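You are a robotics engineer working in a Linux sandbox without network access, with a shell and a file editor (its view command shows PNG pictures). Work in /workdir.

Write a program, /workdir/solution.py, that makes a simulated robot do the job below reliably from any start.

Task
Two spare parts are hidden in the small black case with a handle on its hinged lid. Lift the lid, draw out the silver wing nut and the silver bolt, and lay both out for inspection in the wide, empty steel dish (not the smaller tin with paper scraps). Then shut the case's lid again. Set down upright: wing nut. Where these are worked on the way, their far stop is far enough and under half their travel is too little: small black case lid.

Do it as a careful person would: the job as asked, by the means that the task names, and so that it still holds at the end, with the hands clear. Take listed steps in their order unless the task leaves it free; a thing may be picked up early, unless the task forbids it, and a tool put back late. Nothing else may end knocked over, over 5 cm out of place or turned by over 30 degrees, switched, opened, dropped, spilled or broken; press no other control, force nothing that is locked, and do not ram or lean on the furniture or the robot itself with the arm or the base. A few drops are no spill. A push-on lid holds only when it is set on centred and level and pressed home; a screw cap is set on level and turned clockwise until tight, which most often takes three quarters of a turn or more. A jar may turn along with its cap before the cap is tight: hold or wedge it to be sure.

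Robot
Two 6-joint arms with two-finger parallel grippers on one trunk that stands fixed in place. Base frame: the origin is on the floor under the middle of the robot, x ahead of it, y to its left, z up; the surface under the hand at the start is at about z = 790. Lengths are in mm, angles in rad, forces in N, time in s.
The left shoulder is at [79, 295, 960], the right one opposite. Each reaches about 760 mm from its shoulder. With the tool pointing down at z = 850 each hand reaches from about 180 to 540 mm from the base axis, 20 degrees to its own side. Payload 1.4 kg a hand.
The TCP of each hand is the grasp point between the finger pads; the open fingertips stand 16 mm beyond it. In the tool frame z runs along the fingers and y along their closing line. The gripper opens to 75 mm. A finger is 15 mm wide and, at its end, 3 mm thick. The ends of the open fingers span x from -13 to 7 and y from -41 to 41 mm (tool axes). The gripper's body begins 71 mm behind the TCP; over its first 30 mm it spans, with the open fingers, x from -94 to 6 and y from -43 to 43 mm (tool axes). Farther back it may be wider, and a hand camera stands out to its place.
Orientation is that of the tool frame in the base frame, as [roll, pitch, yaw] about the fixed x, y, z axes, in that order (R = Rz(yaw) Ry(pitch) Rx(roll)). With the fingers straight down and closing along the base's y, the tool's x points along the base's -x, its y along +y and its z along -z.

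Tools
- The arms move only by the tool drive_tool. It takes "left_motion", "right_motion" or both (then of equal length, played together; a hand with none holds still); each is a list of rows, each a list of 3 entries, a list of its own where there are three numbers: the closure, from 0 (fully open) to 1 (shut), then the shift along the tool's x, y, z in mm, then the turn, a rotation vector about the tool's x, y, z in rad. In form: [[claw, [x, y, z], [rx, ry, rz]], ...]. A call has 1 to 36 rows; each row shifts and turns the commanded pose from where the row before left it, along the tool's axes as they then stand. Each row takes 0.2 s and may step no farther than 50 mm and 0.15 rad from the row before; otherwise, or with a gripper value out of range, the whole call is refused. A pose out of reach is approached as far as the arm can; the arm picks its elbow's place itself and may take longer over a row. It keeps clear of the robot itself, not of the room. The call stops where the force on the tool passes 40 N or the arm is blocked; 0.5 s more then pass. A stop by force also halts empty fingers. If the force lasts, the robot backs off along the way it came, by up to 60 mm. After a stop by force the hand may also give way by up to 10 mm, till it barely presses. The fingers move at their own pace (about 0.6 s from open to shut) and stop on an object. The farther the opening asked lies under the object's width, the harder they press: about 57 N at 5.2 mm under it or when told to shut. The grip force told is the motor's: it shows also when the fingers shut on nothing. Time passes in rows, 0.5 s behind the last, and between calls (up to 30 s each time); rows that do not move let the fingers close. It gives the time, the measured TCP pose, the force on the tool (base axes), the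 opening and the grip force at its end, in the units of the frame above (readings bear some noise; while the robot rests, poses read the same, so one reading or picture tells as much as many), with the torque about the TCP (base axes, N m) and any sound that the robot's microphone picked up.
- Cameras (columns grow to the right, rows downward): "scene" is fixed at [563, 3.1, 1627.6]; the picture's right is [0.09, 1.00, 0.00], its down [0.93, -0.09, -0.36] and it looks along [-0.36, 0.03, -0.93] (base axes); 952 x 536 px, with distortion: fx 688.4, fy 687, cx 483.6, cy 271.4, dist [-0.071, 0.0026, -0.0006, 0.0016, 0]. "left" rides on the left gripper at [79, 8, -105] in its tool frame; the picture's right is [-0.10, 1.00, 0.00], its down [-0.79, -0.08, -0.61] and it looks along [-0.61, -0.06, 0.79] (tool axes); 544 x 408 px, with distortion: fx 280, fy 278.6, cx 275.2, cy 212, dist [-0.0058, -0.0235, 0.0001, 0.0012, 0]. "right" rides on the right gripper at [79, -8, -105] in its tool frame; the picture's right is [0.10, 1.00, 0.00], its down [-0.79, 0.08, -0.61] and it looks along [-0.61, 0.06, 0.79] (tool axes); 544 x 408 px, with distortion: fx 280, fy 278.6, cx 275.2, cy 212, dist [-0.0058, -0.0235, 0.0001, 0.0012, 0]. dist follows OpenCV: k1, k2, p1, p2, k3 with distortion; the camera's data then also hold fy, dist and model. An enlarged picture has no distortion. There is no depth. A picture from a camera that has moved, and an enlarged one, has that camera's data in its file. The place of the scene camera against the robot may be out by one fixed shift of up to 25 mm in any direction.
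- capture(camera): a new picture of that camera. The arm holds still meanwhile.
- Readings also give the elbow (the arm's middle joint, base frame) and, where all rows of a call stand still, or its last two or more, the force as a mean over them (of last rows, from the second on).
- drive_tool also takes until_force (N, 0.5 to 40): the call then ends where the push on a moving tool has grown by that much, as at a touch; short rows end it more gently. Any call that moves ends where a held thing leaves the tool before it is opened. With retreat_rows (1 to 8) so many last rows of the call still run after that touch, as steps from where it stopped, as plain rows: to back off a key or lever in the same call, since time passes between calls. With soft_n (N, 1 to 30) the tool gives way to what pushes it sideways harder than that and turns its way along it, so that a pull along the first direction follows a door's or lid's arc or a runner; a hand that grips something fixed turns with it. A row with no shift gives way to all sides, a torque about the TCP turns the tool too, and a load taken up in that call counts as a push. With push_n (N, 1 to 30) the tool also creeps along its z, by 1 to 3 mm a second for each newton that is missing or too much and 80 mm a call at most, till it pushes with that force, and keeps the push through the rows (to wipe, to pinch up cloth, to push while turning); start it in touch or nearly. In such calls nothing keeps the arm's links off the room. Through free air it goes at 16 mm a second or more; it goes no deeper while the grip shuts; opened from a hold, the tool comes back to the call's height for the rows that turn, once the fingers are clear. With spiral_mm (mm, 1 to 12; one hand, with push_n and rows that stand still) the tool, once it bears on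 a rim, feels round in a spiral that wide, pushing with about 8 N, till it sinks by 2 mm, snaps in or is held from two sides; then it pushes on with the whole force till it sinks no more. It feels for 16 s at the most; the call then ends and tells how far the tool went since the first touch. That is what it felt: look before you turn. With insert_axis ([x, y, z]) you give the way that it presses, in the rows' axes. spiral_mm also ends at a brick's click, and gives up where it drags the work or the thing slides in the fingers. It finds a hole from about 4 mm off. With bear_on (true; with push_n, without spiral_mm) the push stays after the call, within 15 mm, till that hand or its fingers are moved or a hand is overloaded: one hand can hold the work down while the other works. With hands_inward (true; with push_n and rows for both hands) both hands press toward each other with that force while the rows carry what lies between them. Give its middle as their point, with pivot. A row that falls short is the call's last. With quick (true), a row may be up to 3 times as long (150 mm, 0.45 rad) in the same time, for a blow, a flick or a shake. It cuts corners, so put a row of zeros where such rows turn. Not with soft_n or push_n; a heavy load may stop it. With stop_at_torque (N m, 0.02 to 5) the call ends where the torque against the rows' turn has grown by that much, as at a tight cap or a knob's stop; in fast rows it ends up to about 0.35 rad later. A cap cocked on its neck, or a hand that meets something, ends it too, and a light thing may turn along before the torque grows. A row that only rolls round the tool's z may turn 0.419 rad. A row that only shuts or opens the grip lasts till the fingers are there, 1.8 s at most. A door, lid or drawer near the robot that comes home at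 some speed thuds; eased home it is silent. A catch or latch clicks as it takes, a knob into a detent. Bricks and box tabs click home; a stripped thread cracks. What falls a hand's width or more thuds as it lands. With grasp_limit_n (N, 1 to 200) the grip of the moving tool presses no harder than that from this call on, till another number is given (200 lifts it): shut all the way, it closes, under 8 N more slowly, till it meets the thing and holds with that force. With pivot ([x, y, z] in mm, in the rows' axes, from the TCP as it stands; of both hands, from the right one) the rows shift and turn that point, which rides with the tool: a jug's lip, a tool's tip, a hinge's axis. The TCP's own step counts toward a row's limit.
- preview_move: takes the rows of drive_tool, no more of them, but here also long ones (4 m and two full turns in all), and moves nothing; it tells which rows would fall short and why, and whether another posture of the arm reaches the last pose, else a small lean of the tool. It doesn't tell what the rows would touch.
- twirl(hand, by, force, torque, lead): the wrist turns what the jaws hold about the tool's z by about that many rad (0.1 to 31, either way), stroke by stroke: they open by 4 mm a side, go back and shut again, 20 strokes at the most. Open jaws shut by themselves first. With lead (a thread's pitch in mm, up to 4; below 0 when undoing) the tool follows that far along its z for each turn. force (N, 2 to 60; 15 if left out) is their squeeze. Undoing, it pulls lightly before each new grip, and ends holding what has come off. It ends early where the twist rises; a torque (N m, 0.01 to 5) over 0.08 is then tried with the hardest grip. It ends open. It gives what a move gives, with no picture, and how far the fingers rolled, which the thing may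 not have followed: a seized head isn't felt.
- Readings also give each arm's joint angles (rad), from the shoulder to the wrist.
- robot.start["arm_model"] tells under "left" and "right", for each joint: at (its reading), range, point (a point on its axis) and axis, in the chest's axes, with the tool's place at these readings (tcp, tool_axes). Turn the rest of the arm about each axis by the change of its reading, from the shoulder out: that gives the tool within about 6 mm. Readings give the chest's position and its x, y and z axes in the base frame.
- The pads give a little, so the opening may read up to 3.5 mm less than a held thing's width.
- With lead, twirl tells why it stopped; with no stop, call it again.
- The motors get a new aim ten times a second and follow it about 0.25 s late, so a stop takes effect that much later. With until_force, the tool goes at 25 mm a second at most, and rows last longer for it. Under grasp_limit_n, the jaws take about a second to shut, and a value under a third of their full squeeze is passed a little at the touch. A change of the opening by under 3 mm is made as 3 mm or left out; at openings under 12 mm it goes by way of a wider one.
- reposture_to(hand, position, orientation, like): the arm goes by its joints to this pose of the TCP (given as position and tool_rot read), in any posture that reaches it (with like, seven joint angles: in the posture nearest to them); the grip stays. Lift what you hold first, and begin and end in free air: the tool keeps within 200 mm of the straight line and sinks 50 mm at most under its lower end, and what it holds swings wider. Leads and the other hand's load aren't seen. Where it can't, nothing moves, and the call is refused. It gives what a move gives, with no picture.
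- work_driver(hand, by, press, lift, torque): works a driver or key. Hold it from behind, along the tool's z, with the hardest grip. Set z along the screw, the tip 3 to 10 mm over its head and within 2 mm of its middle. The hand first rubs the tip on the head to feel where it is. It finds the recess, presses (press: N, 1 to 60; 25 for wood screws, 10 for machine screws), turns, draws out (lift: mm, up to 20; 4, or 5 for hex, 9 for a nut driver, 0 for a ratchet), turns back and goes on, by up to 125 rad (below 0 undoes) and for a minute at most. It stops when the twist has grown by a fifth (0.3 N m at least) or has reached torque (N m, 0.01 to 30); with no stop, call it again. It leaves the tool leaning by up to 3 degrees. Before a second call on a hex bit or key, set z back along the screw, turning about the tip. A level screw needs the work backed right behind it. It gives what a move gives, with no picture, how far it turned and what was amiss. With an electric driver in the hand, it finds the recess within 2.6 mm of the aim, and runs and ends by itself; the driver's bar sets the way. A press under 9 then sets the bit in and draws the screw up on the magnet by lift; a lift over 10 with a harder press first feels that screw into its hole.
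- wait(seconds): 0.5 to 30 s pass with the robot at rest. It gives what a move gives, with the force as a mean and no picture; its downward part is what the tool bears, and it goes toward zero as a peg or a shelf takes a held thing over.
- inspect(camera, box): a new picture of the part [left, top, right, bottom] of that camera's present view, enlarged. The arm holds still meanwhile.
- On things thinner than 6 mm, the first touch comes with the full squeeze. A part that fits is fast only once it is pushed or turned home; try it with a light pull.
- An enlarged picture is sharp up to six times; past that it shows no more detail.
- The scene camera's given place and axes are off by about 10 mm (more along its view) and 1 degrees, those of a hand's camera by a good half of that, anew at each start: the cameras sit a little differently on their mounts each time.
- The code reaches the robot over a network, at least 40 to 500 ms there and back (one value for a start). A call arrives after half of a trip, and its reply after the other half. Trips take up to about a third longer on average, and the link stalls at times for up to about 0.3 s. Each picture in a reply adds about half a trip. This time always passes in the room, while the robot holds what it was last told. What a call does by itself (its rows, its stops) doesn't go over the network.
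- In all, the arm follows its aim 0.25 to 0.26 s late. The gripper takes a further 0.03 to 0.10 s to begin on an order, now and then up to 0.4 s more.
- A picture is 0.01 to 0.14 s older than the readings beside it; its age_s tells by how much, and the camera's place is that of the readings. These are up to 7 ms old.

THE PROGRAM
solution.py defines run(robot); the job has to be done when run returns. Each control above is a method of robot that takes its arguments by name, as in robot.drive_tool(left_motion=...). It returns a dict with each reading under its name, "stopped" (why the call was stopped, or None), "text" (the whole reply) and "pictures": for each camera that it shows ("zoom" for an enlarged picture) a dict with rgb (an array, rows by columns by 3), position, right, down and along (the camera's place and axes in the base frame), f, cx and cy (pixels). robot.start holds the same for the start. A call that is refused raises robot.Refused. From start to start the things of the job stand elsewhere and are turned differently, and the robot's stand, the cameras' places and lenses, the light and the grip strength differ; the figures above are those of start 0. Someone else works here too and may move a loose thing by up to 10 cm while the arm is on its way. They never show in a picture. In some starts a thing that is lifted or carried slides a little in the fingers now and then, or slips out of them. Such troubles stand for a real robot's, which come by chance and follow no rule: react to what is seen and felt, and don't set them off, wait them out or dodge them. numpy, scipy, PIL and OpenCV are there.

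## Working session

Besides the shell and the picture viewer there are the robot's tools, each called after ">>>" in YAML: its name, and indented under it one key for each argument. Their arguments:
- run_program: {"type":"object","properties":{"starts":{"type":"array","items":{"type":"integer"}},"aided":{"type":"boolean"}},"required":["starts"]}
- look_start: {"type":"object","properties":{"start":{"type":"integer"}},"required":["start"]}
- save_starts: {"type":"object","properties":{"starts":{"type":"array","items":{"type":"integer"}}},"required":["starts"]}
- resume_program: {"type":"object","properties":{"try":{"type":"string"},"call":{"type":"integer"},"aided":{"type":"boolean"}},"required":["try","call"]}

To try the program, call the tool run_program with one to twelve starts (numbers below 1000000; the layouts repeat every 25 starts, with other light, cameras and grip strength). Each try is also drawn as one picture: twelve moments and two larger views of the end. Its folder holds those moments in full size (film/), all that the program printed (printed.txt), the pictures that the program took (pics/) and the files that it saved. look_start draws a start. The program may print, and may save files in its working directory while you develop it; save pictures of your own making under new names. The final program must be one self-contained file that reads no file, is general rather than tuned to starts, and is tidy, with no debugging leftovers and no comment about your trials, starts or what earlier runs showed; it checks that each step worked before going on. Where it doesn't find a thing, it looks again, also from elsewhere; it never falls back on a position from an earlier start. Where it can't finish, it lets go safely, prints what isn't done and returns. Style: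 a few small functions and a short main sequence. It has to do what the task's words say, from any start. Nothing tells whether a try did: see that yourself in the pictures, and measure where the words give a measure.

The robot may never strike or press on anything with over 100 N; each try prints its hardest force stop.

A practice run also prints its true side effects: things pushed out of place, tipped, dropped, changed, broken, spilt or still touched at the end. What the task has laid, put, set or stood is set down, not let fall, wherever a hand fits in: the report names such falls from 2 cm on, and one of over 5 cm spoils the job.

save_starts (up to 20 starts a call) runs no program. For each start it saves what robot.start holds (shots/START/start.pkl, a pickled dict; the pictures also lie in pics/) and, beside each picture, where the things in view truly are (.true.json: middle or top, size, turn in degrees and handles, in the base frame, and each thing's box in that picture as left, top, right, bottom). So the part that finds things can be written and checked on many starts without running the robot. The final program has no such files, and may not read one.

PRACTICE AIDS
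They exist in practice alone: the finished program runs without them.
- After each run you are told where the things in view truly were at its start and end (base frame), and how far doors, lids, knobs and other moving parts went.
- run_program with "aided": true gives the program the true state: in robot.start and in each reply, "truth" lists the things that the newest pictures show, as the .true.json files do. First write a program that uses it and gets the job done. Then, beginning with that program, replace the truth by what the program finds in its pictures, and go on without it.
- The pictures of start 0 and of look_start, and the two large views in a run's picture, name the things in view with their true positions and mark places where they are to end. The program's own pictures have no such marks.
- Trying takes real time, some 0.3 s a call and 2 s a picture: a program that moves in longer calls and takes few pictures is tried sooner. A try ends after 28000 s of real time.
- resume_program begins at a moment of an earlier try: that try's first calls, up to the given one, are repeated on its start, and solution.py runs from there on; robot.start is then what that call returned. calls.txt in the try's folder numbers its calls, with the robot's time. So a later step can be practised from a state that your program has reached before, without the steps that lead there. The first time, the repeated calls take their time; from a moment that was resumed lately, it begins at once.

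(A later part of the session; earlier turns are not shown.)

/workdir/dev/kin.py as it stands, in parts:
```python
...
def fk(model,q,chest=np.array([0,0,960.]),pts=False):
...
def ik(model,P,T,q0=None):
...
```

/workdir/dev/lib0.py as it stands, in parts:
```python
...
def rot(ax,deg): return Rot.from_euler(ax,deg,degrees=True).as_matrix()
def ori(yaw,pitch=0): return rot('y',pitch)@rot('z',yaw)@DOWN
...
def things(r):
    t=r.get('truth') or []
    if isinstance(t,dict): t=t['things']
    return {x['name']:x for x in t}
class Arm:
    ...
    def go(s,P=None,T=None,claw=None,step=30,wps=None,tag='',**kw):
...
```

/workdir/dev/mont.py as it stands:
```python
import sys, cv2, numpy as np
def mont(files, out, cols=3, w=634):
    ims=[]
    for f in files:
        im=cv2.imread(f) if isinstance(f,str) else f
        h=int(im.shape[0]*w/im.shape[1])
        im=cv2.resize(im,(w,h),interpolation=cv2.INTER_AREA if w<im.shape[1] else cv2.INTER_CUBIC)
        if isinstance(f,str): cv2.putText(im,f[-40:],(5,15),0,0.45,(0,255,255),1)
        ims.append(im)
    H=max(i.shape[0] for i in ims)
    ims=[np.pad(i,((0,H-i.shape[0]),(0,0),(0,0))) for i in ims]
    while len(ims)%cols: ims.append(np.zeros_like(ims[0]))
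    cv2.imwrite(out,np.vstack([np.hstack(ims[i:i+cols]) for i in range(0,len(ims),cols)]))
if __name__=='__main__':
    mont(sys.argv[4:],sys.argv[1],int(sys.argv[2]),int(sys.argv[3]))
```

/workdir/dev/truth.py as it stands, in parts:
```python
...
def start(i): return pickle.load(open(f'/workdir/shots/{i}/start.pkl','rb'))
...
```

View /workdir/dev/m.png

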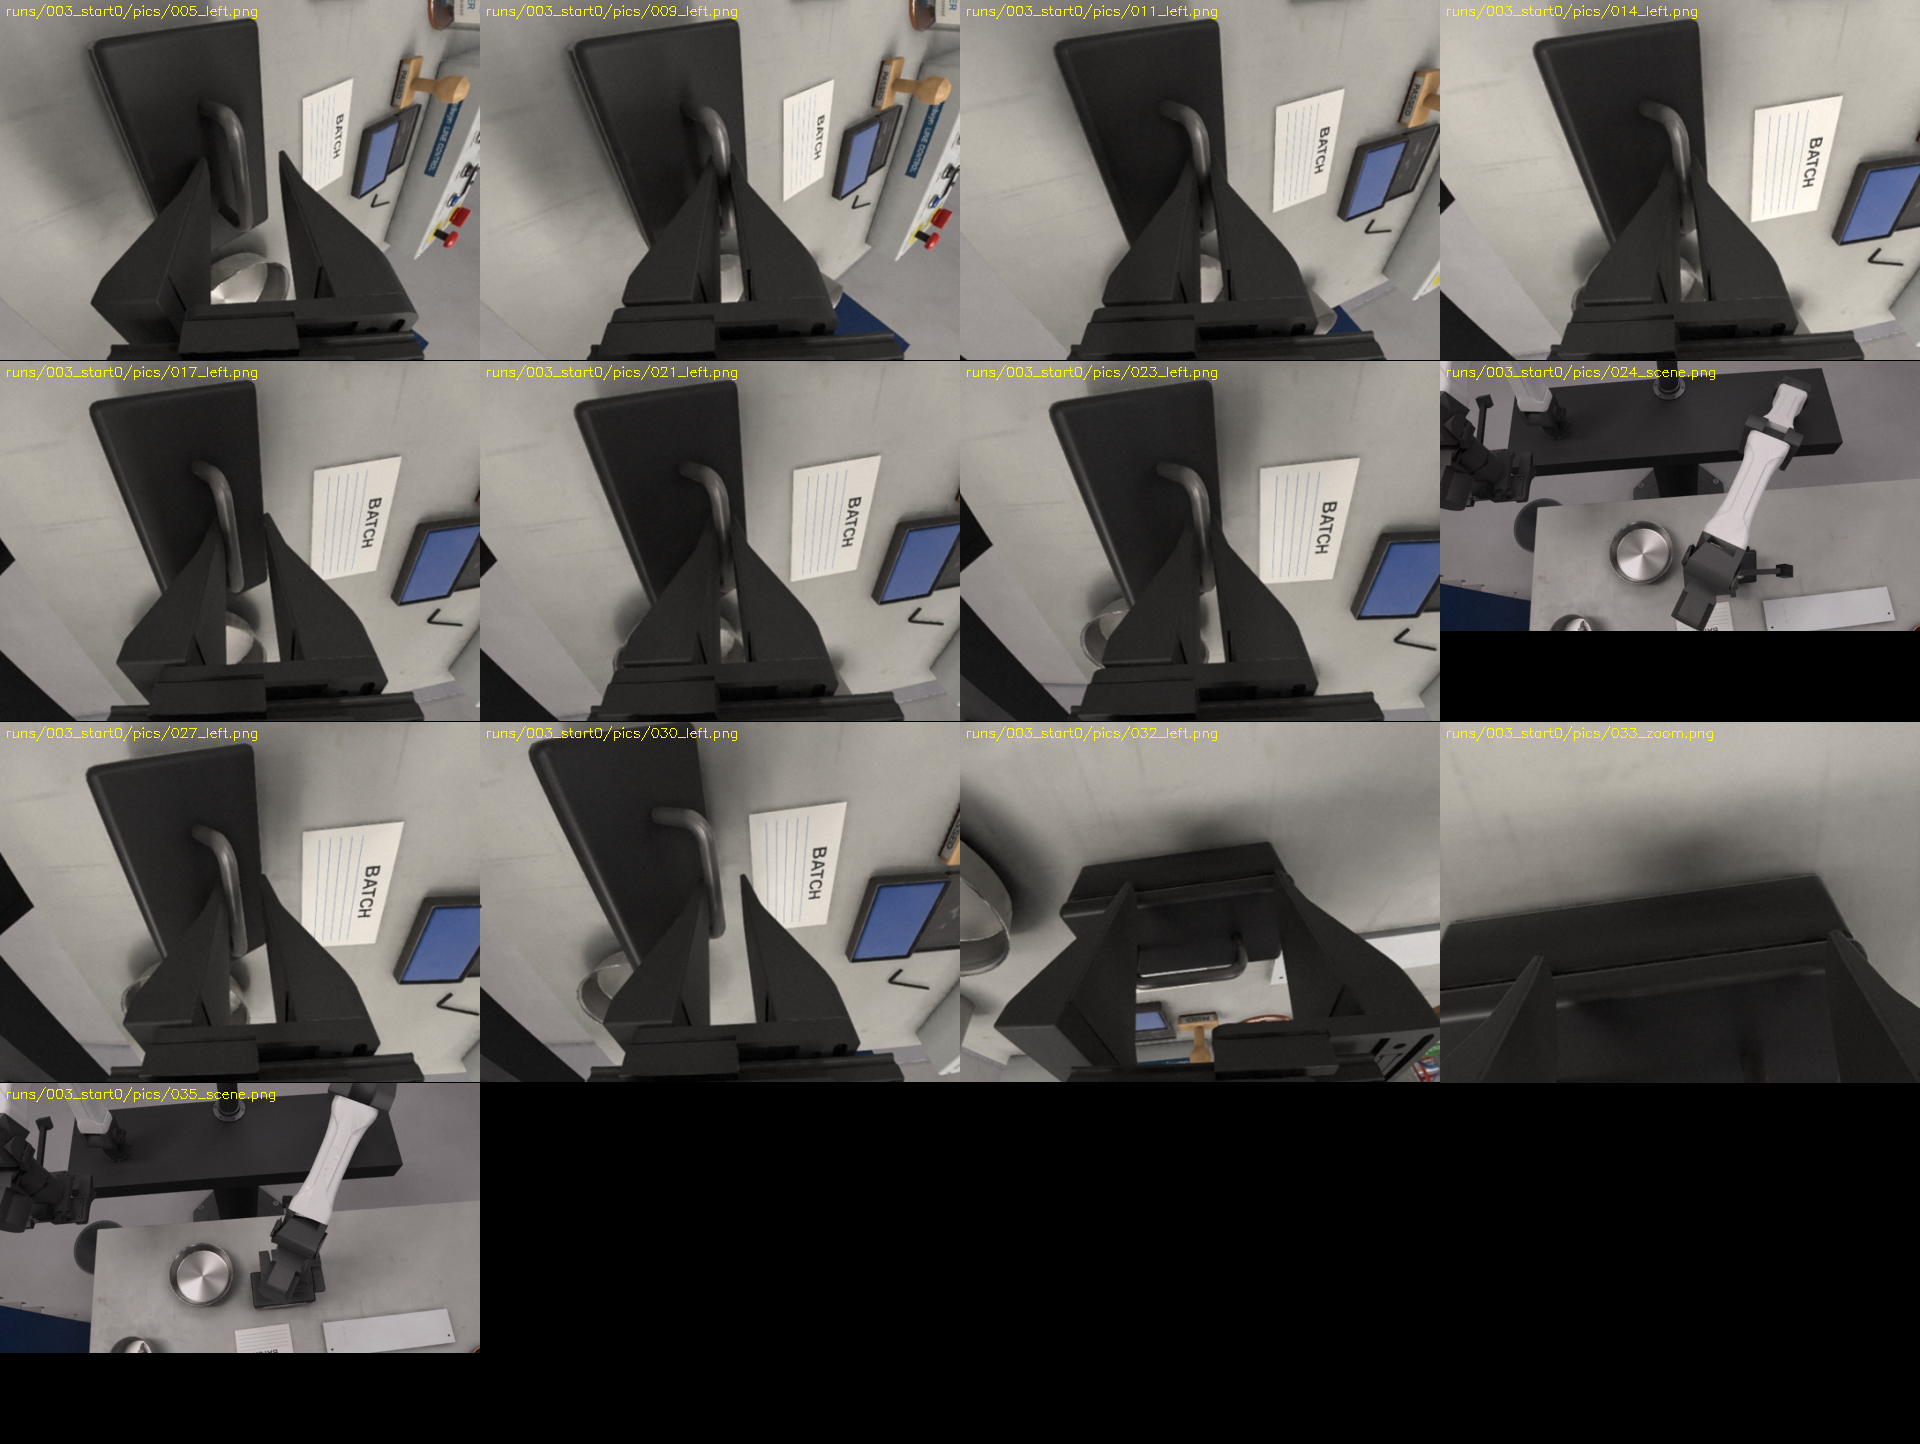

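```bash
cd /workdir; cat dev/lib0.py > solution.py; cat >> solution.py <<'E'
def lid(robot):
    r=robot.capture(camera='left'); T=things(r)
    print('   ',[(k,v.get('now'),v['centre']) for k,v in T.items() if 'case' in k])
    return T
def run(robot):
    T=things(robot.start); l=T['small black case lid']; h=np.array(l['handles'][0]); pv=np.array(l['pivot'])
    L=Arm(robot,'left'); Rr=Arm(robot,'right')
    r=Rr.go((250,-330,1000))
    def at(a,back=3):
        T=ori(-90,-45+a*0.6)
        return pv+rot('y',a)@(h-pv)-T[:,2]*back,T
    L.go(*at(0,60),claw=0.6)
    L.go(*at(0),step=15)
    lid(robot)
    L.go(claw=1-16/75)
    L.go(wps=[at(a) for a in range(5,35,5)]); lid(robot)
    L.go(wps=[at(a) for a in range(35,65,5)]); lid(robot)
    for a in (65,70,75,80,85):
        L.go(*at(a)); lid(robot)
    L.go(*at(85,20),claw=0.6,step=5); lid(robot)
    L.go(at(85,60)[0],ori(-90,-15),step=10); lid(robot)
    L.go(h+[0,0,90],ori(0,-15),claw=0)
    L.go(h+[0,0,30],ori(0,-15),claw=0)
    T=lid(robot); print([v for k,v in T.items() if 'nut' in k or 'bolt' in k],list(T))
    robot.inspect(camera='left',box=[136,20,408,224])
    robot.capture(camera='scene')
E
```

```text
(no output)
```

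>>> run_program:
  starts: [0]
  aided: true

```text
start 0: the program ran to its end; ended at 36 s after 28 calls; force stops 0; side effects: parts case lid is still touched; picture: runs/004_start0/film.png
truly, at the start (base frame, mm): small black case lid middle [401.0, 100.0, 835.0], turned to -0.0 degrees (shut 0.0, open 100.0); screw dish top [397.0, -94.0, 804.0], turned -150.0 degrees; steel parts dish middle [397.0, -94.0, 811.0], turned -150.0 degrees; small black case middle [400.0, 100.0, 808.0], turned -90.0 degrees; short white plate middle [565.0, 330.0, 795.0], turned 1.0 degrees; batch card middle [565.0, 40.0, 791.0], turned -87.0 degrees; liner paper wad middle [560.0, -241.0, 801.0]; scrap tin middle [580.0, -250.0, 820.0], turned -90.0 degrees; liner paper wad middle [578.0, -270.0, 803.0]; rubber stamp middle [710.0, 80.0, 829.0], turned -90.0 degrees
truly, at the end (base frame, mm): small black case lid middle [401.0, 100.0, 835.0], turned to -0.0 degrees (shut 0.0, open 100.0); screw dish top [397.0, -94.0, 804.0], turned -150.0 degrees; small black case middle [401.0, 100.0, 808.0], turned -90.0 degrees; batch card middle [565.0, 40.0, 791.0], turned -87.0 degrees; steel parts dish middle [397.0, -94.0, 811.0], turned -150.0 degrees; short white plate middle [565.0, 330.0, 795.0], turned 1.0 degrees; rubber stamp middle [710.0, 80.0, 829.0], turned -90.0 degrees; ink pad middle [710.0, -20.0, 798.0], turned -90.0 degrees; tampon bundle middle [764.0, 184.0, 849.0], turned 50.0 degrees; liner paper wad middle [560.0, -241.0, 801.0]; liner paper wad middle [578.0, -270.0, 803.0]; scrap tin middle [580.0, -250.0, 820.0], turned -90.0 degrees; copper lid middle [790.0, 190.0, 928.0], turned -78.0 degrees; clear jar middle [790.0,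 190.0, 861.0], turned -78.0 degrees; tampon bundle middle [808.0, 170.0, 849.0], turned -90.0 degrees; tampon bundle middle [798.0, 215.0, 849.0], turned -20.0 degrees
truly, parts that move: small black case lid turns from 0 (shut) to 100 (open) degrees: -0 at the start, -0 to 100 on the way, -0 at the end
 0.3 ] F [-6.9, 3.8, -0.7] open 15.6 gf 0.7 stop None t 15.1 []
    [('small black case lid', 55.6, [425.0, 100.0, 865.0]), ('small black case', None, [400.0, 100.0, 808.0])]
 left cmd [461.42 100.   883.89] err [-1.42  1.1   3.01] rot [ 0.17 -0.39  0.01] F [-10.0, 6.1, -1.2] open 15.6 gf 0.0 stop None t 16.9 []
    [('small black case lid', 60.9, [429.0, 100.0, 866.0]), ('small black case', None, [401.0, 100.0, 808.0])]
 left cmd [466.29 100.   881.89] err [-2.09  1.2   3.41] rot [ 0.   -0.7   0.13] F [-7.4, 3.8, -2.5] open 15.6 gf 0.4 stop None t 18.6 []
    [('small black case lid', 64.8, [432.0, 100.0, 867.0]), ('small black case', None, [401.0, 100.0, 808.0])]
 left cmd [470.96 100.   879.47] err [-1.26 -0.2   3.33] rot [ 0.23 -0.49  0.18] F [-10.3, 5.5, -1.0] open 15.6 gf 0.2 stop None t 20.3 []
    [('small black case lid', 71.3, [436.0, 100.0, 867.0]), ('small black case', None, [401.0, 100.0, 808.0])]
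 left cmd [475.4  100.   876.67] err [-1.6   0.2   2.93] rot [ 0.   -0.79  0.01] F [-7.3, 4.9, -1.9] open 15.6 gf 0.0 stop None t 22.0 []
    [('small black case lid', 75.2, [439.0, 100.0, 868.0]), ('small black case', None, [401.0, 100.0, 808.0])]
 left cmd [479.58 100.   873.49] err [ 9.02 -4.6  -2.19] rot [-1.43 -3.5   0.17] F [-13.4, 6.5, -4.3] open 15.6 gf 0.0 stop None t 23.8 []
    [('small black case lid', 100.0, [457.0, 99.0, 865.0]), ('small black case', None, [401.0, 100.0, 808.0])]
 left cmd [481.36 100.   890.39] err [ 11.54  -7.2  -16.29] rot [-1.89 -4.42  0.08] F [-5.9, 1.9, -2.2] open 29.6 gf 0.1 stop None t 26.1 []
    [('small black case lid', 95.2, [454.0, 99.0, 866.0]), ('small black case', None, [401.0, 100.0, 808.0])]
 left cmd [485.54 100.   930.18] err [ -1.84   2.5  -22.78] rot [ 0.12  0.7  -0.27] F [6.1, -2.9, 0.8] open 29.6 gf 0.1 stop None t 28.6 []
    [('small black case lid', 89.8, [450.0, 99.0, 867.0]), ('small black case', None, [401.0, 100.0, 808.0])]
 left cmd [400. 100. 958.] err [ -3.6   0.8 -20.9] rot [ 0.59  0.1  -0.74] F [3.8, -3.0, 2.0] open 74.6 gf 0.0 stop None t 32.9 []
 left cmd [400. 100. 898.] err [-0.5 -2.1 -9.2] rot [-0.75 -1.61 -0.59] F [2.3, -2.0, 3.0] open 74.8 gf 0.5 stop None t 34.3 []
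    [('small black case lid', -0.0, [401.0, 100.0, 835.0]), ('small black case', None, [401.0, 100.0, 808.0])]
[] ['small black case lid', 'screw dish', 'small black case', 'batch card', 'steel parts dish', 'short white plate', 'rubber stamp', 'ink pad', 'tampon bundle', 'liner paper wad', 'scrap tin', 'clear jar']
```

```bash
cd /workdir; cat dev/lib0.py > solution.py; cat >> solution.py <<'E'
def run(robot):
    T=things(robot.start); l=T['small black case lid']; h=np.array(l['handles'][0]); pv=np.array(l['pivot'])
    L=Arm(robot,'left'); Rr=Arm(robot,'right')
    r=Rr.go((250,-330,1000))
    def at(a,back=3):
        T=ori(-90,-45+a*0.47)
        return pv+rot('y',a)@(h-pv)-T[:,2]*back,T
    L.go(*at(0,60),claw=0.6)
    L.go(*at(0),step=15)
    L.go(claw=1-16/75)
    L.go(wps=[at(a) for a in range(5,80,5)]); lid(robot)
    for a in (78,81,84):
        r=L.go(*at(a)); lid(robot); print(r['left_joint angles'])
    rows,_,_=L.rows([(L.p,ori(-90,a)) for a in range(-4,16,2)])
    r=robot.preview_move(left_motion=rows); print(r)
    rows,_,_=L.rows([(L.p+[0,0,z],L.R) for z in range(10,150,10)])
    r=robot.preview_move(left_motion=rows); print(r)
    L.go(*at(84,15),claw=0.7,step=5); lid(robot)
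    r=L.go(at(84,70)[0]+[10,0,0],ori(-90,-25),step=10); lid(robot); print(r['left_joint angles'])
    L.go(h+[0,0,90],ori(-90,-25),claw=0)
    L.go(h+[-30,0,70],ori(0,-15),claw=0)
    L.go(h+[-10,0,10],ori(0,-15),claw=0)
    T=lid(robot); print([v for k,v in T.items() if 'nut' in k or 'bolt' in k],list(T))
    robot.inspect(camera='left',box=[136,20,408,224])
    robot.capture(camera='scene')
def lid(robot):
    r=robot.capture(camera='left'); T=things(r)
    print('   ',[(k,v.get('now'),v['centre']) for k,v in T.items() if 'case' in k])
    return T
E
```

```text
(no output)
```

>>> run_program:
  starts: [0]
  aided: true

```text
start 0: the program ran to its end; ended at 33 s after 24 calls; force stops 0; side effects: parts case lid is still touched; picture: runs/005_start0/film.png
truly, at the start (base frame, mm): small black case lid middle [401.0, 100.0, 835.0], turned to -0.0 degrees (shut 0.0, open 100.0); screw dish top [397.0, -94.0, 804.0], turned -150.0 degrees; steel parts dish middle [397.0, -94.0, 811.0], turned -150.0 degrees; small black case middle [400.0, 100.0, 808.0], turned -90.0 degrees; short white plate middle [565.0, 330.0, 795.0], turned 1.0 degrees; batch card middle [565.0, 40.0, 791.0], turned -87.0 degrees; liner paper wad middle [560.0, -241.0, 801.0]; scrap tin middle [580.0, -250.0, 820.0], turned -90.0 degrees; liner paper wad middle [578.0, -270.0, 803.0]; rubber stamp middle [710.0, 80.0, 829.0], turned -90.0 degrees
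truly, at the end (base frame, mm): small black case lid middle [402.0, 100.0, 835.0], turned to -0.0 degrees (shut 0.0, open 100.0); screw dish top [397.0, -94.0, 804.0], turned -150.0 degrees; small black case middle [401.0, 100.0, 808.0], turned -90.0 degrees; batch card middle [565.0, 40.0, 791.0], turned -87.0 degrees; steel parts dish middle [397.0, -94.0, 811.0], turned -150.0 degrees; short white plate middle [565.0, 330.0, 795.0], turned 1.0 degrees; rubber stamp middle [710.0, 80.0, 829.0], turned -90.0 degrees; ink pad middle [710.0, -20.0, 798.0], turned -90.0 degrees; liner paper wad middle [560.0, -241.0, 801.0]; tampon bundle middle [764.0, 184.0, 849.0], turned 50.0 degrees; liner paper wad middle [578.0, -270.0, 803.0]; scrap tin middle [580.0, -250.0, 820.0], turned -90.0 degrees; copper lid middle [790.0, 190.0, 928.0], turned -78.0 degrees; clear jar middle [790.0, 190.0, 861.0], turned -78.0 degrees; tampon bundle middle [808.0, 170.0, 849.0], turned -90.0 degrees; tampon bundle middle [798.0, 215.0, 849.0], turned -20.0 degrees
truly, parts that move: small black case lid turns from 0 (shut) to 100 (open) degrees: -0 at the start, -0 to 78.9 on the way, -0 at the end
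 [790.0, 800.0]}, {'name': 'ink pad', 'centre': [710.0, -20.0, 798.0], 'size': [110.0, 144.0, 16.0], 'yaw': -90.0, 'tilt': 0, 'foot_top_z': [790.0, 806.0]}, {'name': 'clear jar', 'centre': [790.0, 190.0, 861.0], 'size': [109.0, 109.0, 142.0], 'yaw': -78.0, 'tilt': 0, 'foot_top_z': [790.0, 932.0]}, {'name': 'tampon bundle', 'centre': [808.0, 170.0, 849.0], 'size': [44.0, 44.0, 110.0], 'yaw': -90.0, 'tilt': 0, 'foot_top_z': [794.0, 904.0]}, {'name': 'liner paper wad', 'centre': [560.0, -241.0, 801.0], 'corners': [[569.0, -246.0, 801.0], [565.0, -231.0, 797.0], [544.0, -238.0, 796.0], [549.0, -244.0, 798.0]], 'top_z': 811.0}, {'name': 'hex key', 'centre': [750.0, -140.0, 792.0], 'size': [74.0, 29.0, 4.0], 'yaw': -20.0, 'tilt': 0, 'foot_top_z': [790.0, 794.0]}, {'name': 'scrap tin', 'centre': [580.0, -250.0, 820.0], 'size': [100.0, 98.0, 60.0], 'yaw': -90.0, 'tilt': 0, 'foot_top_z': [790.0, 850.0]}, {'name': 'liner paper wad', 'centre': [578.0, -270.0, 803.0], 'corners': [[591.0, -268.0, 796.0], [579.0, -259.0, 809.0], [568.0, -273.0, 805.0], [573.0, -284.0, 801.0]], 'top_z': 814.0}, {'name': 'clear jar', 'centre': [750.0, 400.0, 861.0], 'size': [109.0, 109.0, 142.0], 'yaw': -94.0, 'tilt': 0, 'foot_top_z': [790.0, 932.0]}], 'pictures': {}}
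 left cmd [477.04 100.   886.1 ] err [-0.74  0.6   0.9 ] rot [ 0.29 -0.36  0.01] F [-5.8, 2.6, -1.0] open 22.4 gf 0.0 stop None t 21.5 []
    [('small black case lid', 78.6, [442.0, 100.0, 868.0]), ('small black case', None, [401.0, 100.0, 808.0])]
 left cmd [481.75 100.   940.84] err [-0.45  0.6  -6.04] rot [0.23 0.9  0.01] F [7.1, -3.4, 2.7] open 22.4 gf 0.0 stop None t 24.1 []
    [('small black case lid', 78.9, [442.0, 100.0, 868.0]), ('small black case', None, [401.0, 100.0, 808.0])]
[0.604, 0.531, 0.0, 1.405, 0.853, 1.808, -1.009]
 left cmd [400. 100. 958.] err [ 0.2 -3.  -3.7] rot [ 0.12  0.27 -0.22] F [5.3, -3.7, 1.1] open 74.8 gf 0.0 stop None t 26.2 []
 left cmd [370. 100. 938.] err [-0.3  0.6 -2.5] rot [ 0.86  0.1  -0.55] F [4.8, -4.2, 1.6] open 74.8 gf 0.0 stop None t 29.9 []
 left cmd [390. 100. 878.] err [-0.2 -0.3 10. ] rot [-0.42 -0.87 -0.21] F [-3.6, 0.4, 2.6] open 74.8 gf 0.1 stop None t 31.4 []
    [('small black case lid', -0.0, [402.0, 100.0, 835.0]), ('small black case', None, [401.0, 100.0, 808.0])]
[] ['small black case lid', 'screw dish', 'small black case', 'batch card', 'steel parts dish', 'short white plate', 'rubber stamp', 'ink pad', 'liner paper wad', 'tampon bundle', 'scrap tin', 'clear jar']
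```

```bash
cd /workdir; cut -c1-900 runs/005_start0/printed.txt | head -22;  python3 dev/mont.py dev/m.png 3 634 $(ls runs/005_start0/pics/*.png | tail -n 6)
```

```text
 right cmd [ 250. -330. 1000.] err [1.4 0.5 2.1] rot [-0.64 -0.   -0.17] F [0.8, 0.4, 0.5] open 75.0 gf 0.0 stop None t 2.5 []
 left cmd [357.57 100.   910.43] err [ 0.83 -0.2   1.17] rot [-0.8  -0.01  0.18] F [-0.2, 1.7, 2.6] open 30.4 gf 0.0 stop None t 6.5 []
 left cmd [397.88 100.   870.12] err [-4.88  2.1   0.38] rot [ 0.29 -0.18  0.18] F [-4.8, 2.5, 1.1] open 30.4 gf 0.1 stop None t 8.2 []
 left cmd [397.88 100.   870.12] err [-3.98  1.    0.18] rot [ 0.29 -0.18  0.18] F [-2.3, 1.7, 1.0] open 15.6 gf 0.0 stop None t 9.6 []
 left cmd [470.45 100.   879.43] err [-0.95 -0.3   2.67] rot [ 0.   -0.14  0.07] F [-9.2, 4.8, -2.2] open 15.6 gf 0.0 stop None t 13.5 []
    [('small black case lid', 70.9, [436.0, 100.0, 867.0]), ('small black case', None, [400.0, 100.0, 808.0])]
 left cmd [473.12 100.   877.8 ] err [-1.02 -0.4   2.6 ] rot [ 0.23 -0.63  0.18] F [-5.7, 4.2, -1.2] open 15.6 gf 0.0 stop None t 15.2 []
    [('small black case lid', 73.6, [438.0, 100.0, 868.0]), ('small black case', None, [400.0, 100.0, 808.0])]
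[0.565, 0.742, 0.0, 1.216, 1.052, 1.658, -1.007]
 left cmd [475.71 100.   876.04] err [-0.81  0.    2.76] rot [-0.12 -0.49 -0.22] F [-6.5, 3.2, -0.4] open 15.6 gf 0.0 stop None t 16.9 []
    [('small black case lid', 76.7, [440.0, 100.0, 868.0]), ('small black case', None, [400.0, 100.0, 808.0])]
[0.555, 0.773, 0.0, 1.164, 1.093, 1.637, -1.023]
 left cmd [478.2  100.   874.15] err [-1.9   0.3   3.45] rot [ 0.11 -0.64  0.01] F [-7.0, 3.9, -1.6] open 15.6 gf 0.0 stop None t 18.6 []
    [('small black case lid', 78.5, [441.0, 100.0, 868.0]), ('small black case', None, [400.0, 100.0, 808.0])]
[0.55, 0.803, 0.0, 1.114, 1.133, 1.628, -1.025]
{'stopped': None, 'text': 'every row is in reach', 'every row is in reach': '', 'truth': [{'name': 'small black case lid', 'centre': [441.0, 100.0, 868.0], 'handles': [[474.0, 100.0, 875.0]], 'moves': 'turns', 'axis': [0.0, 1.0, 0.0], 'pivot': [441.0, 100.0, 826.0], 'now': 78.5, 'shut_open': [0.0, 100.0]}, {'name': 'screw dish', 'top': [397.0, -94.0, 804.0], 'size': [94.0, 94.0], 'yaw': -150.0}, {'name': 'small black case', 'centre': [400.0, 100.0, 808.0], 'size': [140.0, 80.0, 36.0], 'yaw': -90.0, 'tilt': 0, 'foot_top_z': [790.0, 826.0]}, {'name': 'batch card', 'centre': [565.0, 40.0, 791.0], 'size': [127.0, 76.0, 2.0], 'yaw': -87.0, 'tilt': 0, 'foot_top_z': [790.0, 792.0]}, {'name': 'steel parts dish', 'centre': [397.0, -94.0, 811.0], 'size': [150.0, 146.0, 42.0], 'yaw': -150.0, 'tilt': 0, 'foot_top_z': [790.0, 832.0]}, {'name': 'rubber stamp', 'centre': [710.0, 80.0, 829.0], 'size': [
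{'stopped': None, 'text': 'left hand would fall short: row 10, 11, 12, 13, 14 (row 10: joint 4 at its end (1 is at the shoulder); short by 11.0 mm and 0.0 rad; no clear posture reaches the last pose from here; it does with the tool turned by [0.0, -0.262, 0.0] rad about the base axes)', 'left hand would fall short': 'row 10, 11, 12, 13, 14 (row 10: joint 4 at its end (1 is at the shoulder); short by 11.0 mm and 0.0 rad; no clear posture reaches the last pose from here; it does with the tool turned by [0.0, -0.262, 0.0] rad about the base axes)', 'truth': [{'name': 'small black case lid', 'centre': [441.0, 100.0, 868.0], 'handles': [[474.0, 100.0, 875.0]], 'moves': 'turns', 'axis': [0.0, 1.0, 0.0], 'pivot': [441.0, 100.0, 826.0], 'now': 78.6, 'shut_open': [0.0, 100.0]}, {'name': 'screw dish', 'top': [397.0, -94.0, 804.0], 'size': [94.0, 94.0], 'yaw': -150.0}, {'name': 'small black case', 
 left cmd [477.04 100.   886.1 ] err [-0.74  0.6   0.9 ] rot [ 0.29 -0.36  0.01] F [-5.8, 2.6, -1.0] open 22.4 gf 0.0 stop None t 21.5 []
    [('small black case lid', 78.6, [442.0, 100.0, 868.0]), ('small black case', None, [401.0, 100.0, 808.0])]
 left cmd [481.75 100.   940.84] err [-0.45  0.6  -6.04] rot [0.23 0.9  0.01] F [7.1, -3.4, 2.7] open 22.4 gf 0.0 stop None t 24.1 []
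    [('small black case lid', 78.9, [442.0, 100.0, 868.0]), ('small black case', None, [401.0, 100.0, 808.0])]
[0.604, 0.531, 0.0, 1.405, 0.853, 1.808, -1.009]
```

View /workdir/dev/m.png

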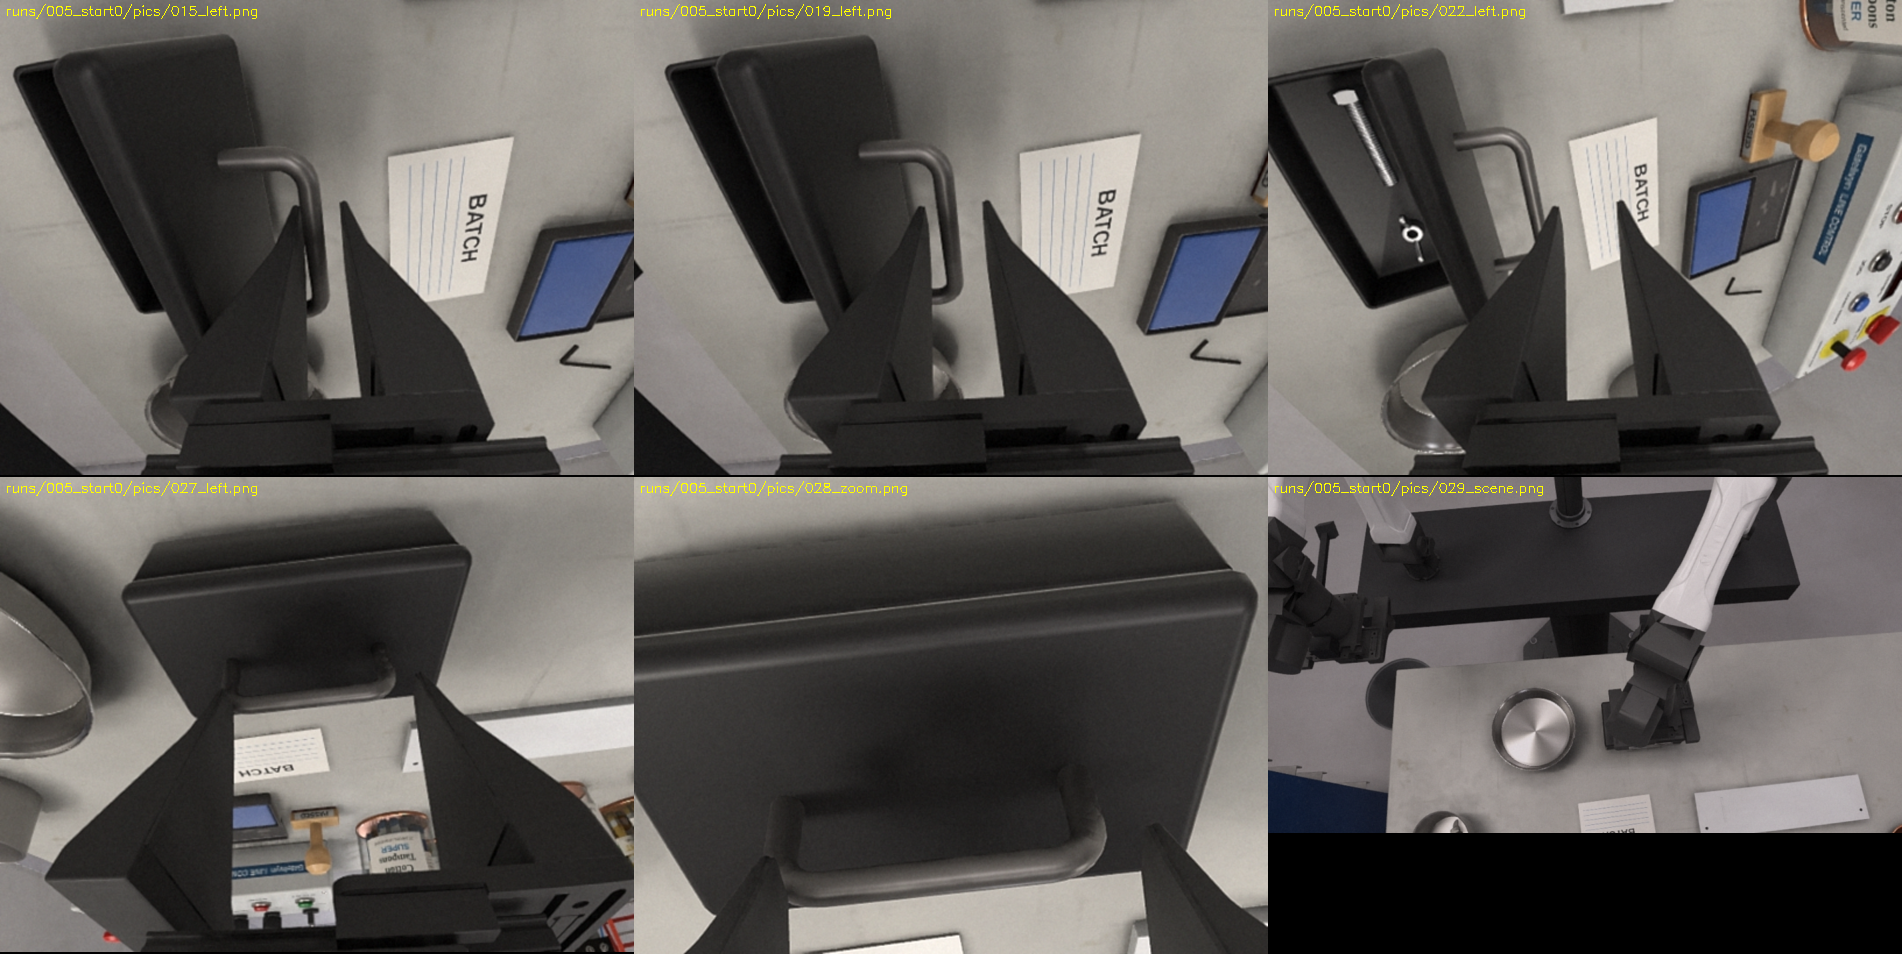

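```bash
cd /workdir/dev; cat > t.py <<'E'
from kin import *; from truth import *
np.set_printoptions(precision=3,suppress=True)
s=start(0); m=s['arm_model']['left']
for P,p in [((475.4,100,876.67),3),((479.58,100,873.49),6),((481.36,100,890.39),6),((489.44,100,966.5),3.25),((478.2,100,874.15),14),((478.2,100,964.15),-5.5),((478.2,100,974.15),-5.5)]:
    print(P,p,*ik(m,np.array(P),ori(-90,p)))
print(fk(m,[0.55, 0.803, 0.0, 1.114, 1.133, 1.628, -1.025]))
E
python3 t.py; grep -n "" ../runs/004_start0/printed.txt | cut -c1-200 | sed -n 1,8p; cat ../runs/005_start0/pics/028_zoom.json; python3 mont.py m.png 2 952 ../runs/004_start0/film/0[6789]*.png
```

```text
(475.4, 100, 876.67) 3 [ 0.522  0.989  0.     0.776  1.422  1.545 -1.049] 1.337450255180132e-13
(479.58, 100, 873.49) 6 [ 0.51   1.091  0.     0.599  1.536  1.52  -1.064] 1.7406996849615881
(481.36, 100, 890.39) 6 [ 0.509  1.045  0.     0.623  1.536  1.522 -1.066] 7.22423476550147
(489.44, 100, 966.5) 3.25 [ 0.511  0.871  0.     0.668  1.536  1.553 -1.07 ] 28.522960389796484
(478.2, 100, 874.15) 14 [ 0.492  1.068  0.     0.663  1.536  1.462 -1.091] 21.9977810323981
(478.2, 100, 964.15) -5.5 [ 0.546  0.868  0.     0.652  1.536  1.621 -1.028] 0.8927299356149503
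(478.2, 100, 974.15) -5.5 [ 0.546  0.844  0.     0.661  1.536  1.622 -1.03 ] 4.641181279753585
(array([476.648,  99.844, 877.738]), array([[ 0.001,  0.994,  0.108],
       [ 1.   , -0.002,  0.001],
       [ 0.001,  0.108, -0.994]]))
1: right cmd [ 250. -330. 1000.] err [1.4 0.5 2.1] rot [-0.64 -0.   -0.17] F [0.8, 0.4, 0.5] open 75.0 gf 0.0 stop None t 2.5 []
2: left cmd [357.57 100.   910.43] err [ 0.83 -0.2   1.17] rot [-0.8  -0.01  0.18] F [-0.2, 1.7, 2.6] open 30.4 gf 0.0 stop None t 6.5 []
3: left cmd [397.88 100.   870.12] err [-4.88  2.1   0.38] rot [ 0.29 -0.18  0.18] F [-4.8, 2.5, 1.1] open 30.4 gf 0.1 stop None t 8.2 []
4:    [('small black case lid', -0.0, [401.0, 100.0, 835.0]), ('small black case', None, [400.0, 100.0, 808.0])]
5: left cmd [397.88 100.   870.12] err [-3.78  0.9   0.38] rot [ 0.29 -0.18  0.18] F [-2.1, 2.0, 0.4] open 15.6 gf 0.1 stop None t 10.2 []
6: left cmd [425.13 100.   885.55] err [-4.03  2.    1.35] rot [-0.29 -0.08 -0.22] F [-4.4, 2.7, -1.1] open 15.6 gf 0.1 stop None t 12.3 []
7:    [('small black case lid', 24.1, [408.0, 100.0, 850.0]), ('small black case', None, [400.0, 100.0, 808.0])]
8: left cmd [456.4  100.   885.47] err [-1.7   0.9   1.83] rot [ 0.4  -0.31  0.3 ] F [-6.9, 3.8, -0.7] open 15.6 gf 0.7 stop None t 15.1 []
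{"position": [283.9, 108.3, 966.9], "right": [0.0963, 0.9951, 0.021], "down": [0.5897, -0.0741, 0.8043], "along": [0.8019, -0.0651, -0.594], "f": 549.2, "cx": 279.3, "cy": 385.8, "age_s": 0.034}
```

View /workdir/dev/m.png

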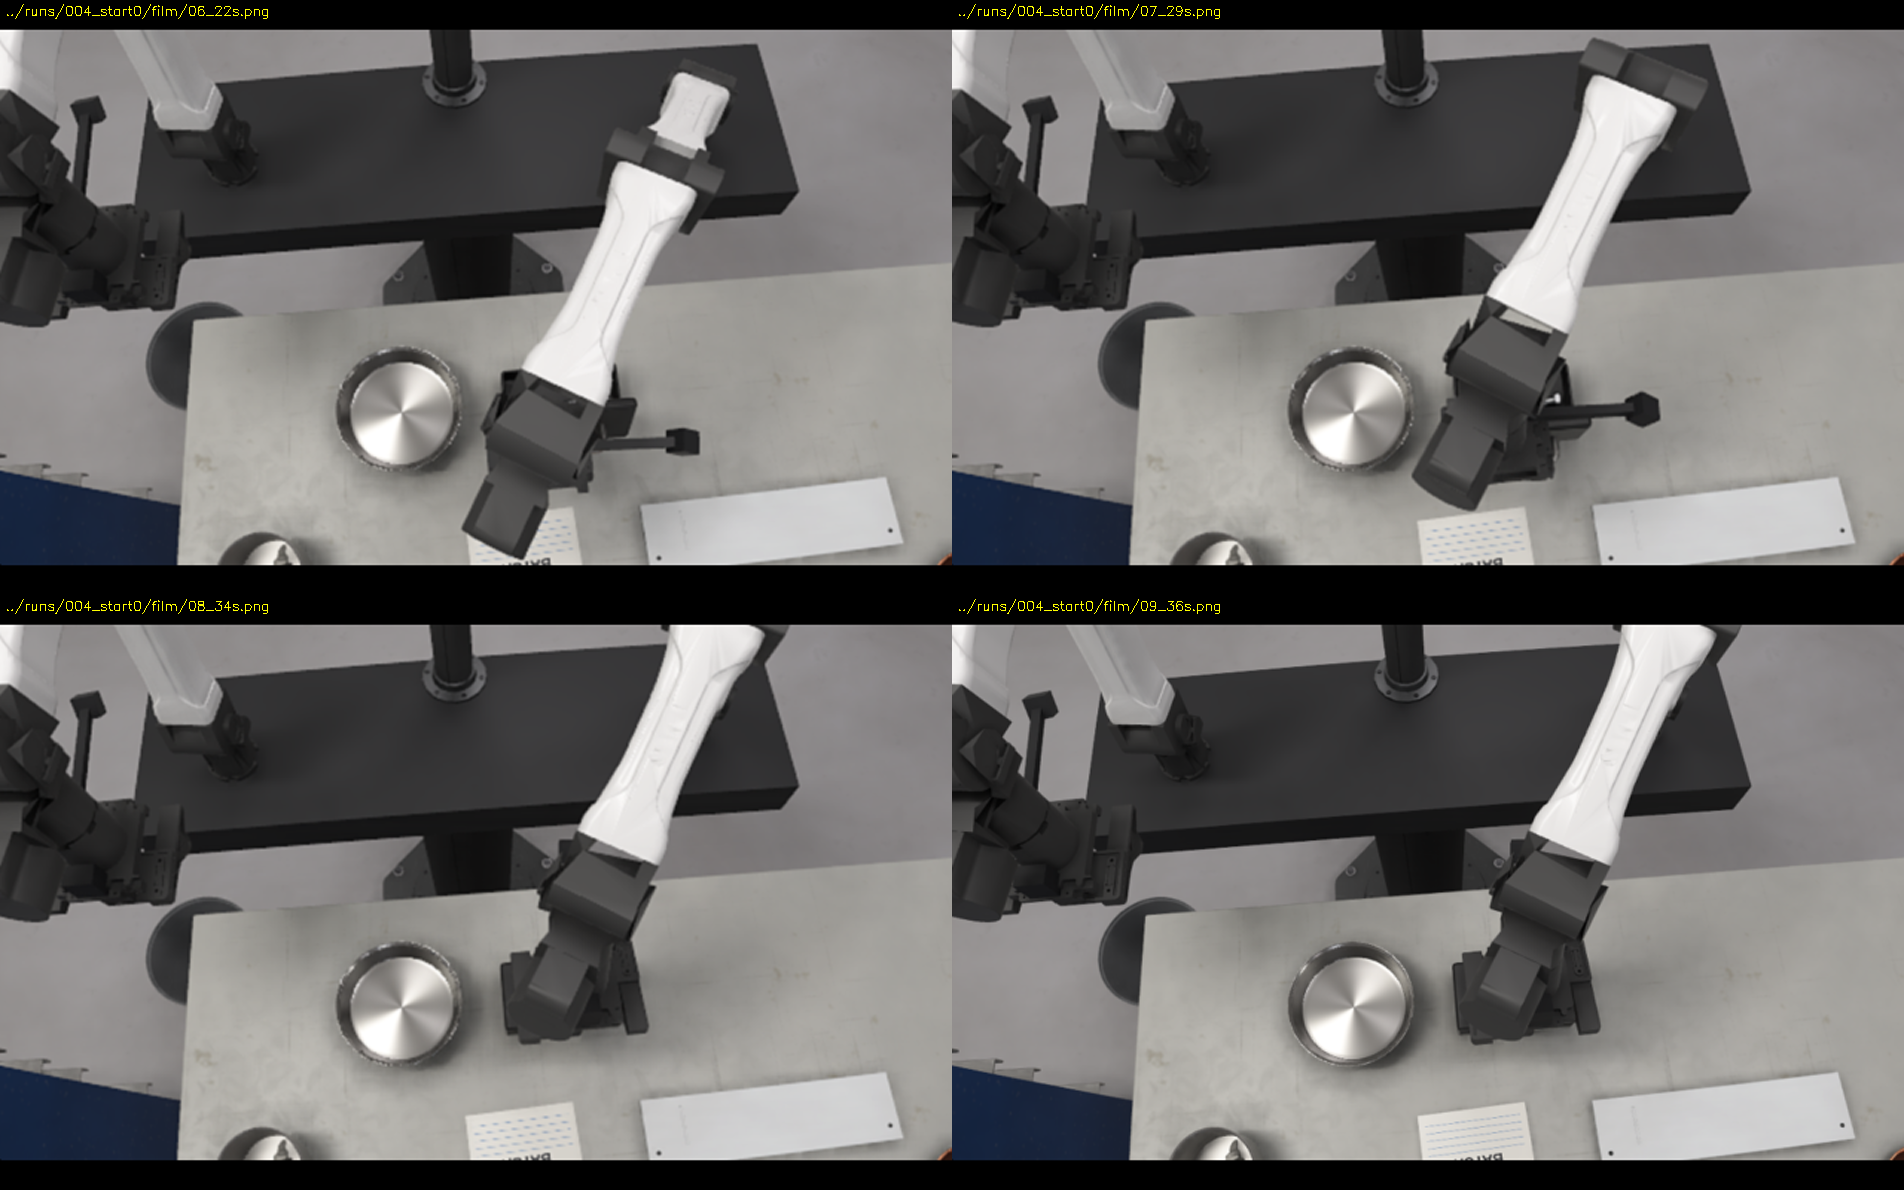

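```bash
cd /workdir/dev; cat > cam.py <<'E'
import numpy as np, cv2, json
from scipy.spatial.transform import Rotation as Rot
class Cam:
    def __init__(s,p):
        s.t=np.array(p['position'],float); R=np.array([p['right'],p['down'],p['along']],float).T
        u,_,v=np.linalg.svd(R); s.R=u@v
        s.K=np.array([[p['f'],0,p['cx']],[0,p.get('fy',p['f']),p['cy']],[0,0,1]]); s.d=np.array(p.get('dist',[0]*5),float); s.rgb=p.get('rgb')
    def proj(s,P):
        q=(np.reshape(P,(-1,3))-s.t)@s.R
        return cv2.projectPoints(q,np.zeros(3),np.zeros(3),s.K,s.d)[0].reshape(-1,2)
    def ray(s,uv):
        n=cv2.undistortPoints(np.array(uv,float).reshape(-1,1,2),s.K,s.d).reshape(-1,2)
        return np.c_[n,np.ones(len(n))]@s.R.T
    def hit(s,uv,val,ax=2):
        r=s.ray(uv); return s.t+r*((val-s.t[ax])/r[:,ax])[:,None]
def load(f):
    p=json.load(open(f.replace('.png','.json'))); p['rgb']=cv2.imread(f)[...,::-1].copy(); return Cam(p)
E
cat > t.py <<'E'
from cam import *; from truth import *; from mont import mont
np.set_printoptions(precision=2,suppress=True,linewidth=150)
ims=[]
for i in range(15):
    s=start(i)
    for side in ['left','right']:
        c=Cam(s['pictures'][side]); P=np.array(s[side+'_position']); R=Rot.from_euler('xyz',s[side+'_tool_rot']).as_matrix()
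        c.t=R.T@(c.t-P); c.R=R.T@c.R
        print(i,side,c.t,Rot.from_matrix(c.R).as_euler('xyz',degrees=True),c.K[0,0],c.K[:2,2],c.d[:2],end=' | ' if side=='left' else '\n')
        if i<6:
            im=cv2.resize(c.rgb[...,::-1],None,fx=3,fy=3,interpolation=cv2.INTER_CUBIC)
            for y in (-37.5,37.5):
                for x in (-8,0,7):
                  for z in (0,16):
                    u=c.proj([x,y,z])[0]; cv2.circle(im,tuple(int(v) for v in (u+.5)*3),3,(0,0,255) if z else (0,255,0),-1)
            ims.append(im[380:760,440:1240])
mont(ims,'m.png',3,640)
E
python3 t.py
```

```text
0 left [  80.36    7.82 -104.82] [-37.72   0.07  95.54] 280.0 [275.2 212. ] [-0.01 -0.02] | 0 right [  78.94   -6.73 -104.32] [-37.67   0.04  84.36] 280.0 [275.2 212. ] [-0.01 -0.02]
1 left [  80.09    8.01 -105.15] [-37.59  -0.01  95.59] 280.0 [275.2 212. ] [-0.01 -0.02] | 1 right [  78.67   -6.9  -104.59] [-37.58   0.02  84.36] 280.0 [275.2 212. ] [-0.01 -0.02]
2 left [  78.5     7.47 -105.2 ] [-37.73   0.02  95.57] 280.0 [275.2 212. ] [-0.01 -0.02] | 2 right [  79.43   -8.34 -104.03] [-37.72   0.07  84.43] 280.0 [275.2 212. ] [-0.01 -0.02]
3 left [  78.27    7.51 -104.98] [-37.88   0.06  95.59] 280.0 [275.2 212. ] [-0.01 -0.02] | 3 right [  79.49   -8.51 -103.97] [-37.86  -0.05  84.43] 280.0 [275.2 212. ] [-0.01 -0.02]
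4 left [  77.82    6.73 -105.2 ] [-37.66   0.02  95.55] 280.0 [275.2 212. ] [-0.01 -0.02] | 4 right [  80.     -8.65 -104.02] [-37.66   0.01  84.39] 280.0 [275.2 212. ] [-0.01 -0.02]
5 left [  79.38    8.93 -104.98] [-37.75   0.11  95.58] 280.0 [275.2 212. ] [-0.01 -0.02] | 5 right [  78.19   -8.11 -104.16] [-37.69   0.02  84.36] 280.0 [275.2 212. ] [-0.01 -0.02]
6 left [  80.21    7.95 -105.06] [-37.68   0.03  95.53] 280.0 [275.2 212. ] [-0.01 -0.02] | 6 right [  78.81   -7.06 -103.83] [-37.7   -0.04  84.38] 280.0 [275.2 212. ] [-0.01 -0.02]
7 left [  79.93    9.29 -105.02] [-37.77  -0.02  95.69] 280.0 [275.2 212. ] [-0.01 -0.02] | 7 right [  78.12   -7.68 -104.07] [-37.74   0.05  84.4 ] 280.0 [275.2 212. ] [-0.01 -0.02]
8 left [  80.23    8.66 -104.94] [-37.7   -0.    95.53] 280.0 [275.2 212. ] [-0.01 -0.02] | 8 right [  78.45   -6.44 -103.95] [-37.79  -0.03  84.36] 280.0 [275.2 212. ] [-0.01 -0.02]
9 left [  77.5     8.55 -103.39] [-37.77   0.04  95.59] 280.0 [275.2 212. ] [-0.01 -0.02] | 9 right [  78.31   -8.51 -104.05] [-37.73   0.1   84.4 ] 280.0 [275.2 212. ] [-0.01 -0.02]
10 left [  80.07    7.16 -104.91] [-37.73  -0.06  95.61] 280.0 [275.2 212. ] [-0.01 -0.02] | 10 right [  80.08   -6.91 -104.16] [-37.78  -0.07  84.39] 280.0 [275.2 212. ] [-0.01 -0.02]
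11 left [  79.79    8.76 -105.07] [-37.7   -0.06  95.64] 280.0 [275.2 212. ] [-0.01 -0.02] | 11 right [  78.74   -6.84 -104.01] [-37.68  -0.05  84.43] 280.0 [275.2 212. ] [-0.01 -0.02]
12 left [  79.81    6.27 -104.66] [-37.8    0.07  95.56] 280.0 [275.2 212. ] [-0.01 -0.02] | 12 right [  80.73   -7.12 -103.71] [-37.82   0.13  84.33] 280.0 [275.2 212. ] [-0.01 -0.02]
13 left [  78.07    6.74 -105.11] [-37.73  -0.03  95.65] 280.0 [275.2 212. ] [-0.01 -0.02] | 13 right [  79.8    -8.25 -103.96] [-37.7   -0.03  84.53] 280.0 [275.2 212. ] [-0.01 -0.02]
14 left [  78.41    6.4  -105.02] [-37.63   0.07  95.58] 280.0 [275.2 212. ] [-0.01 -0.02] | 14 right [  80.56   -8.57 -103.82] [-37.63   0.08  84.48] 280.0 [275.2 212. ] [-0.01 -0.02]
```

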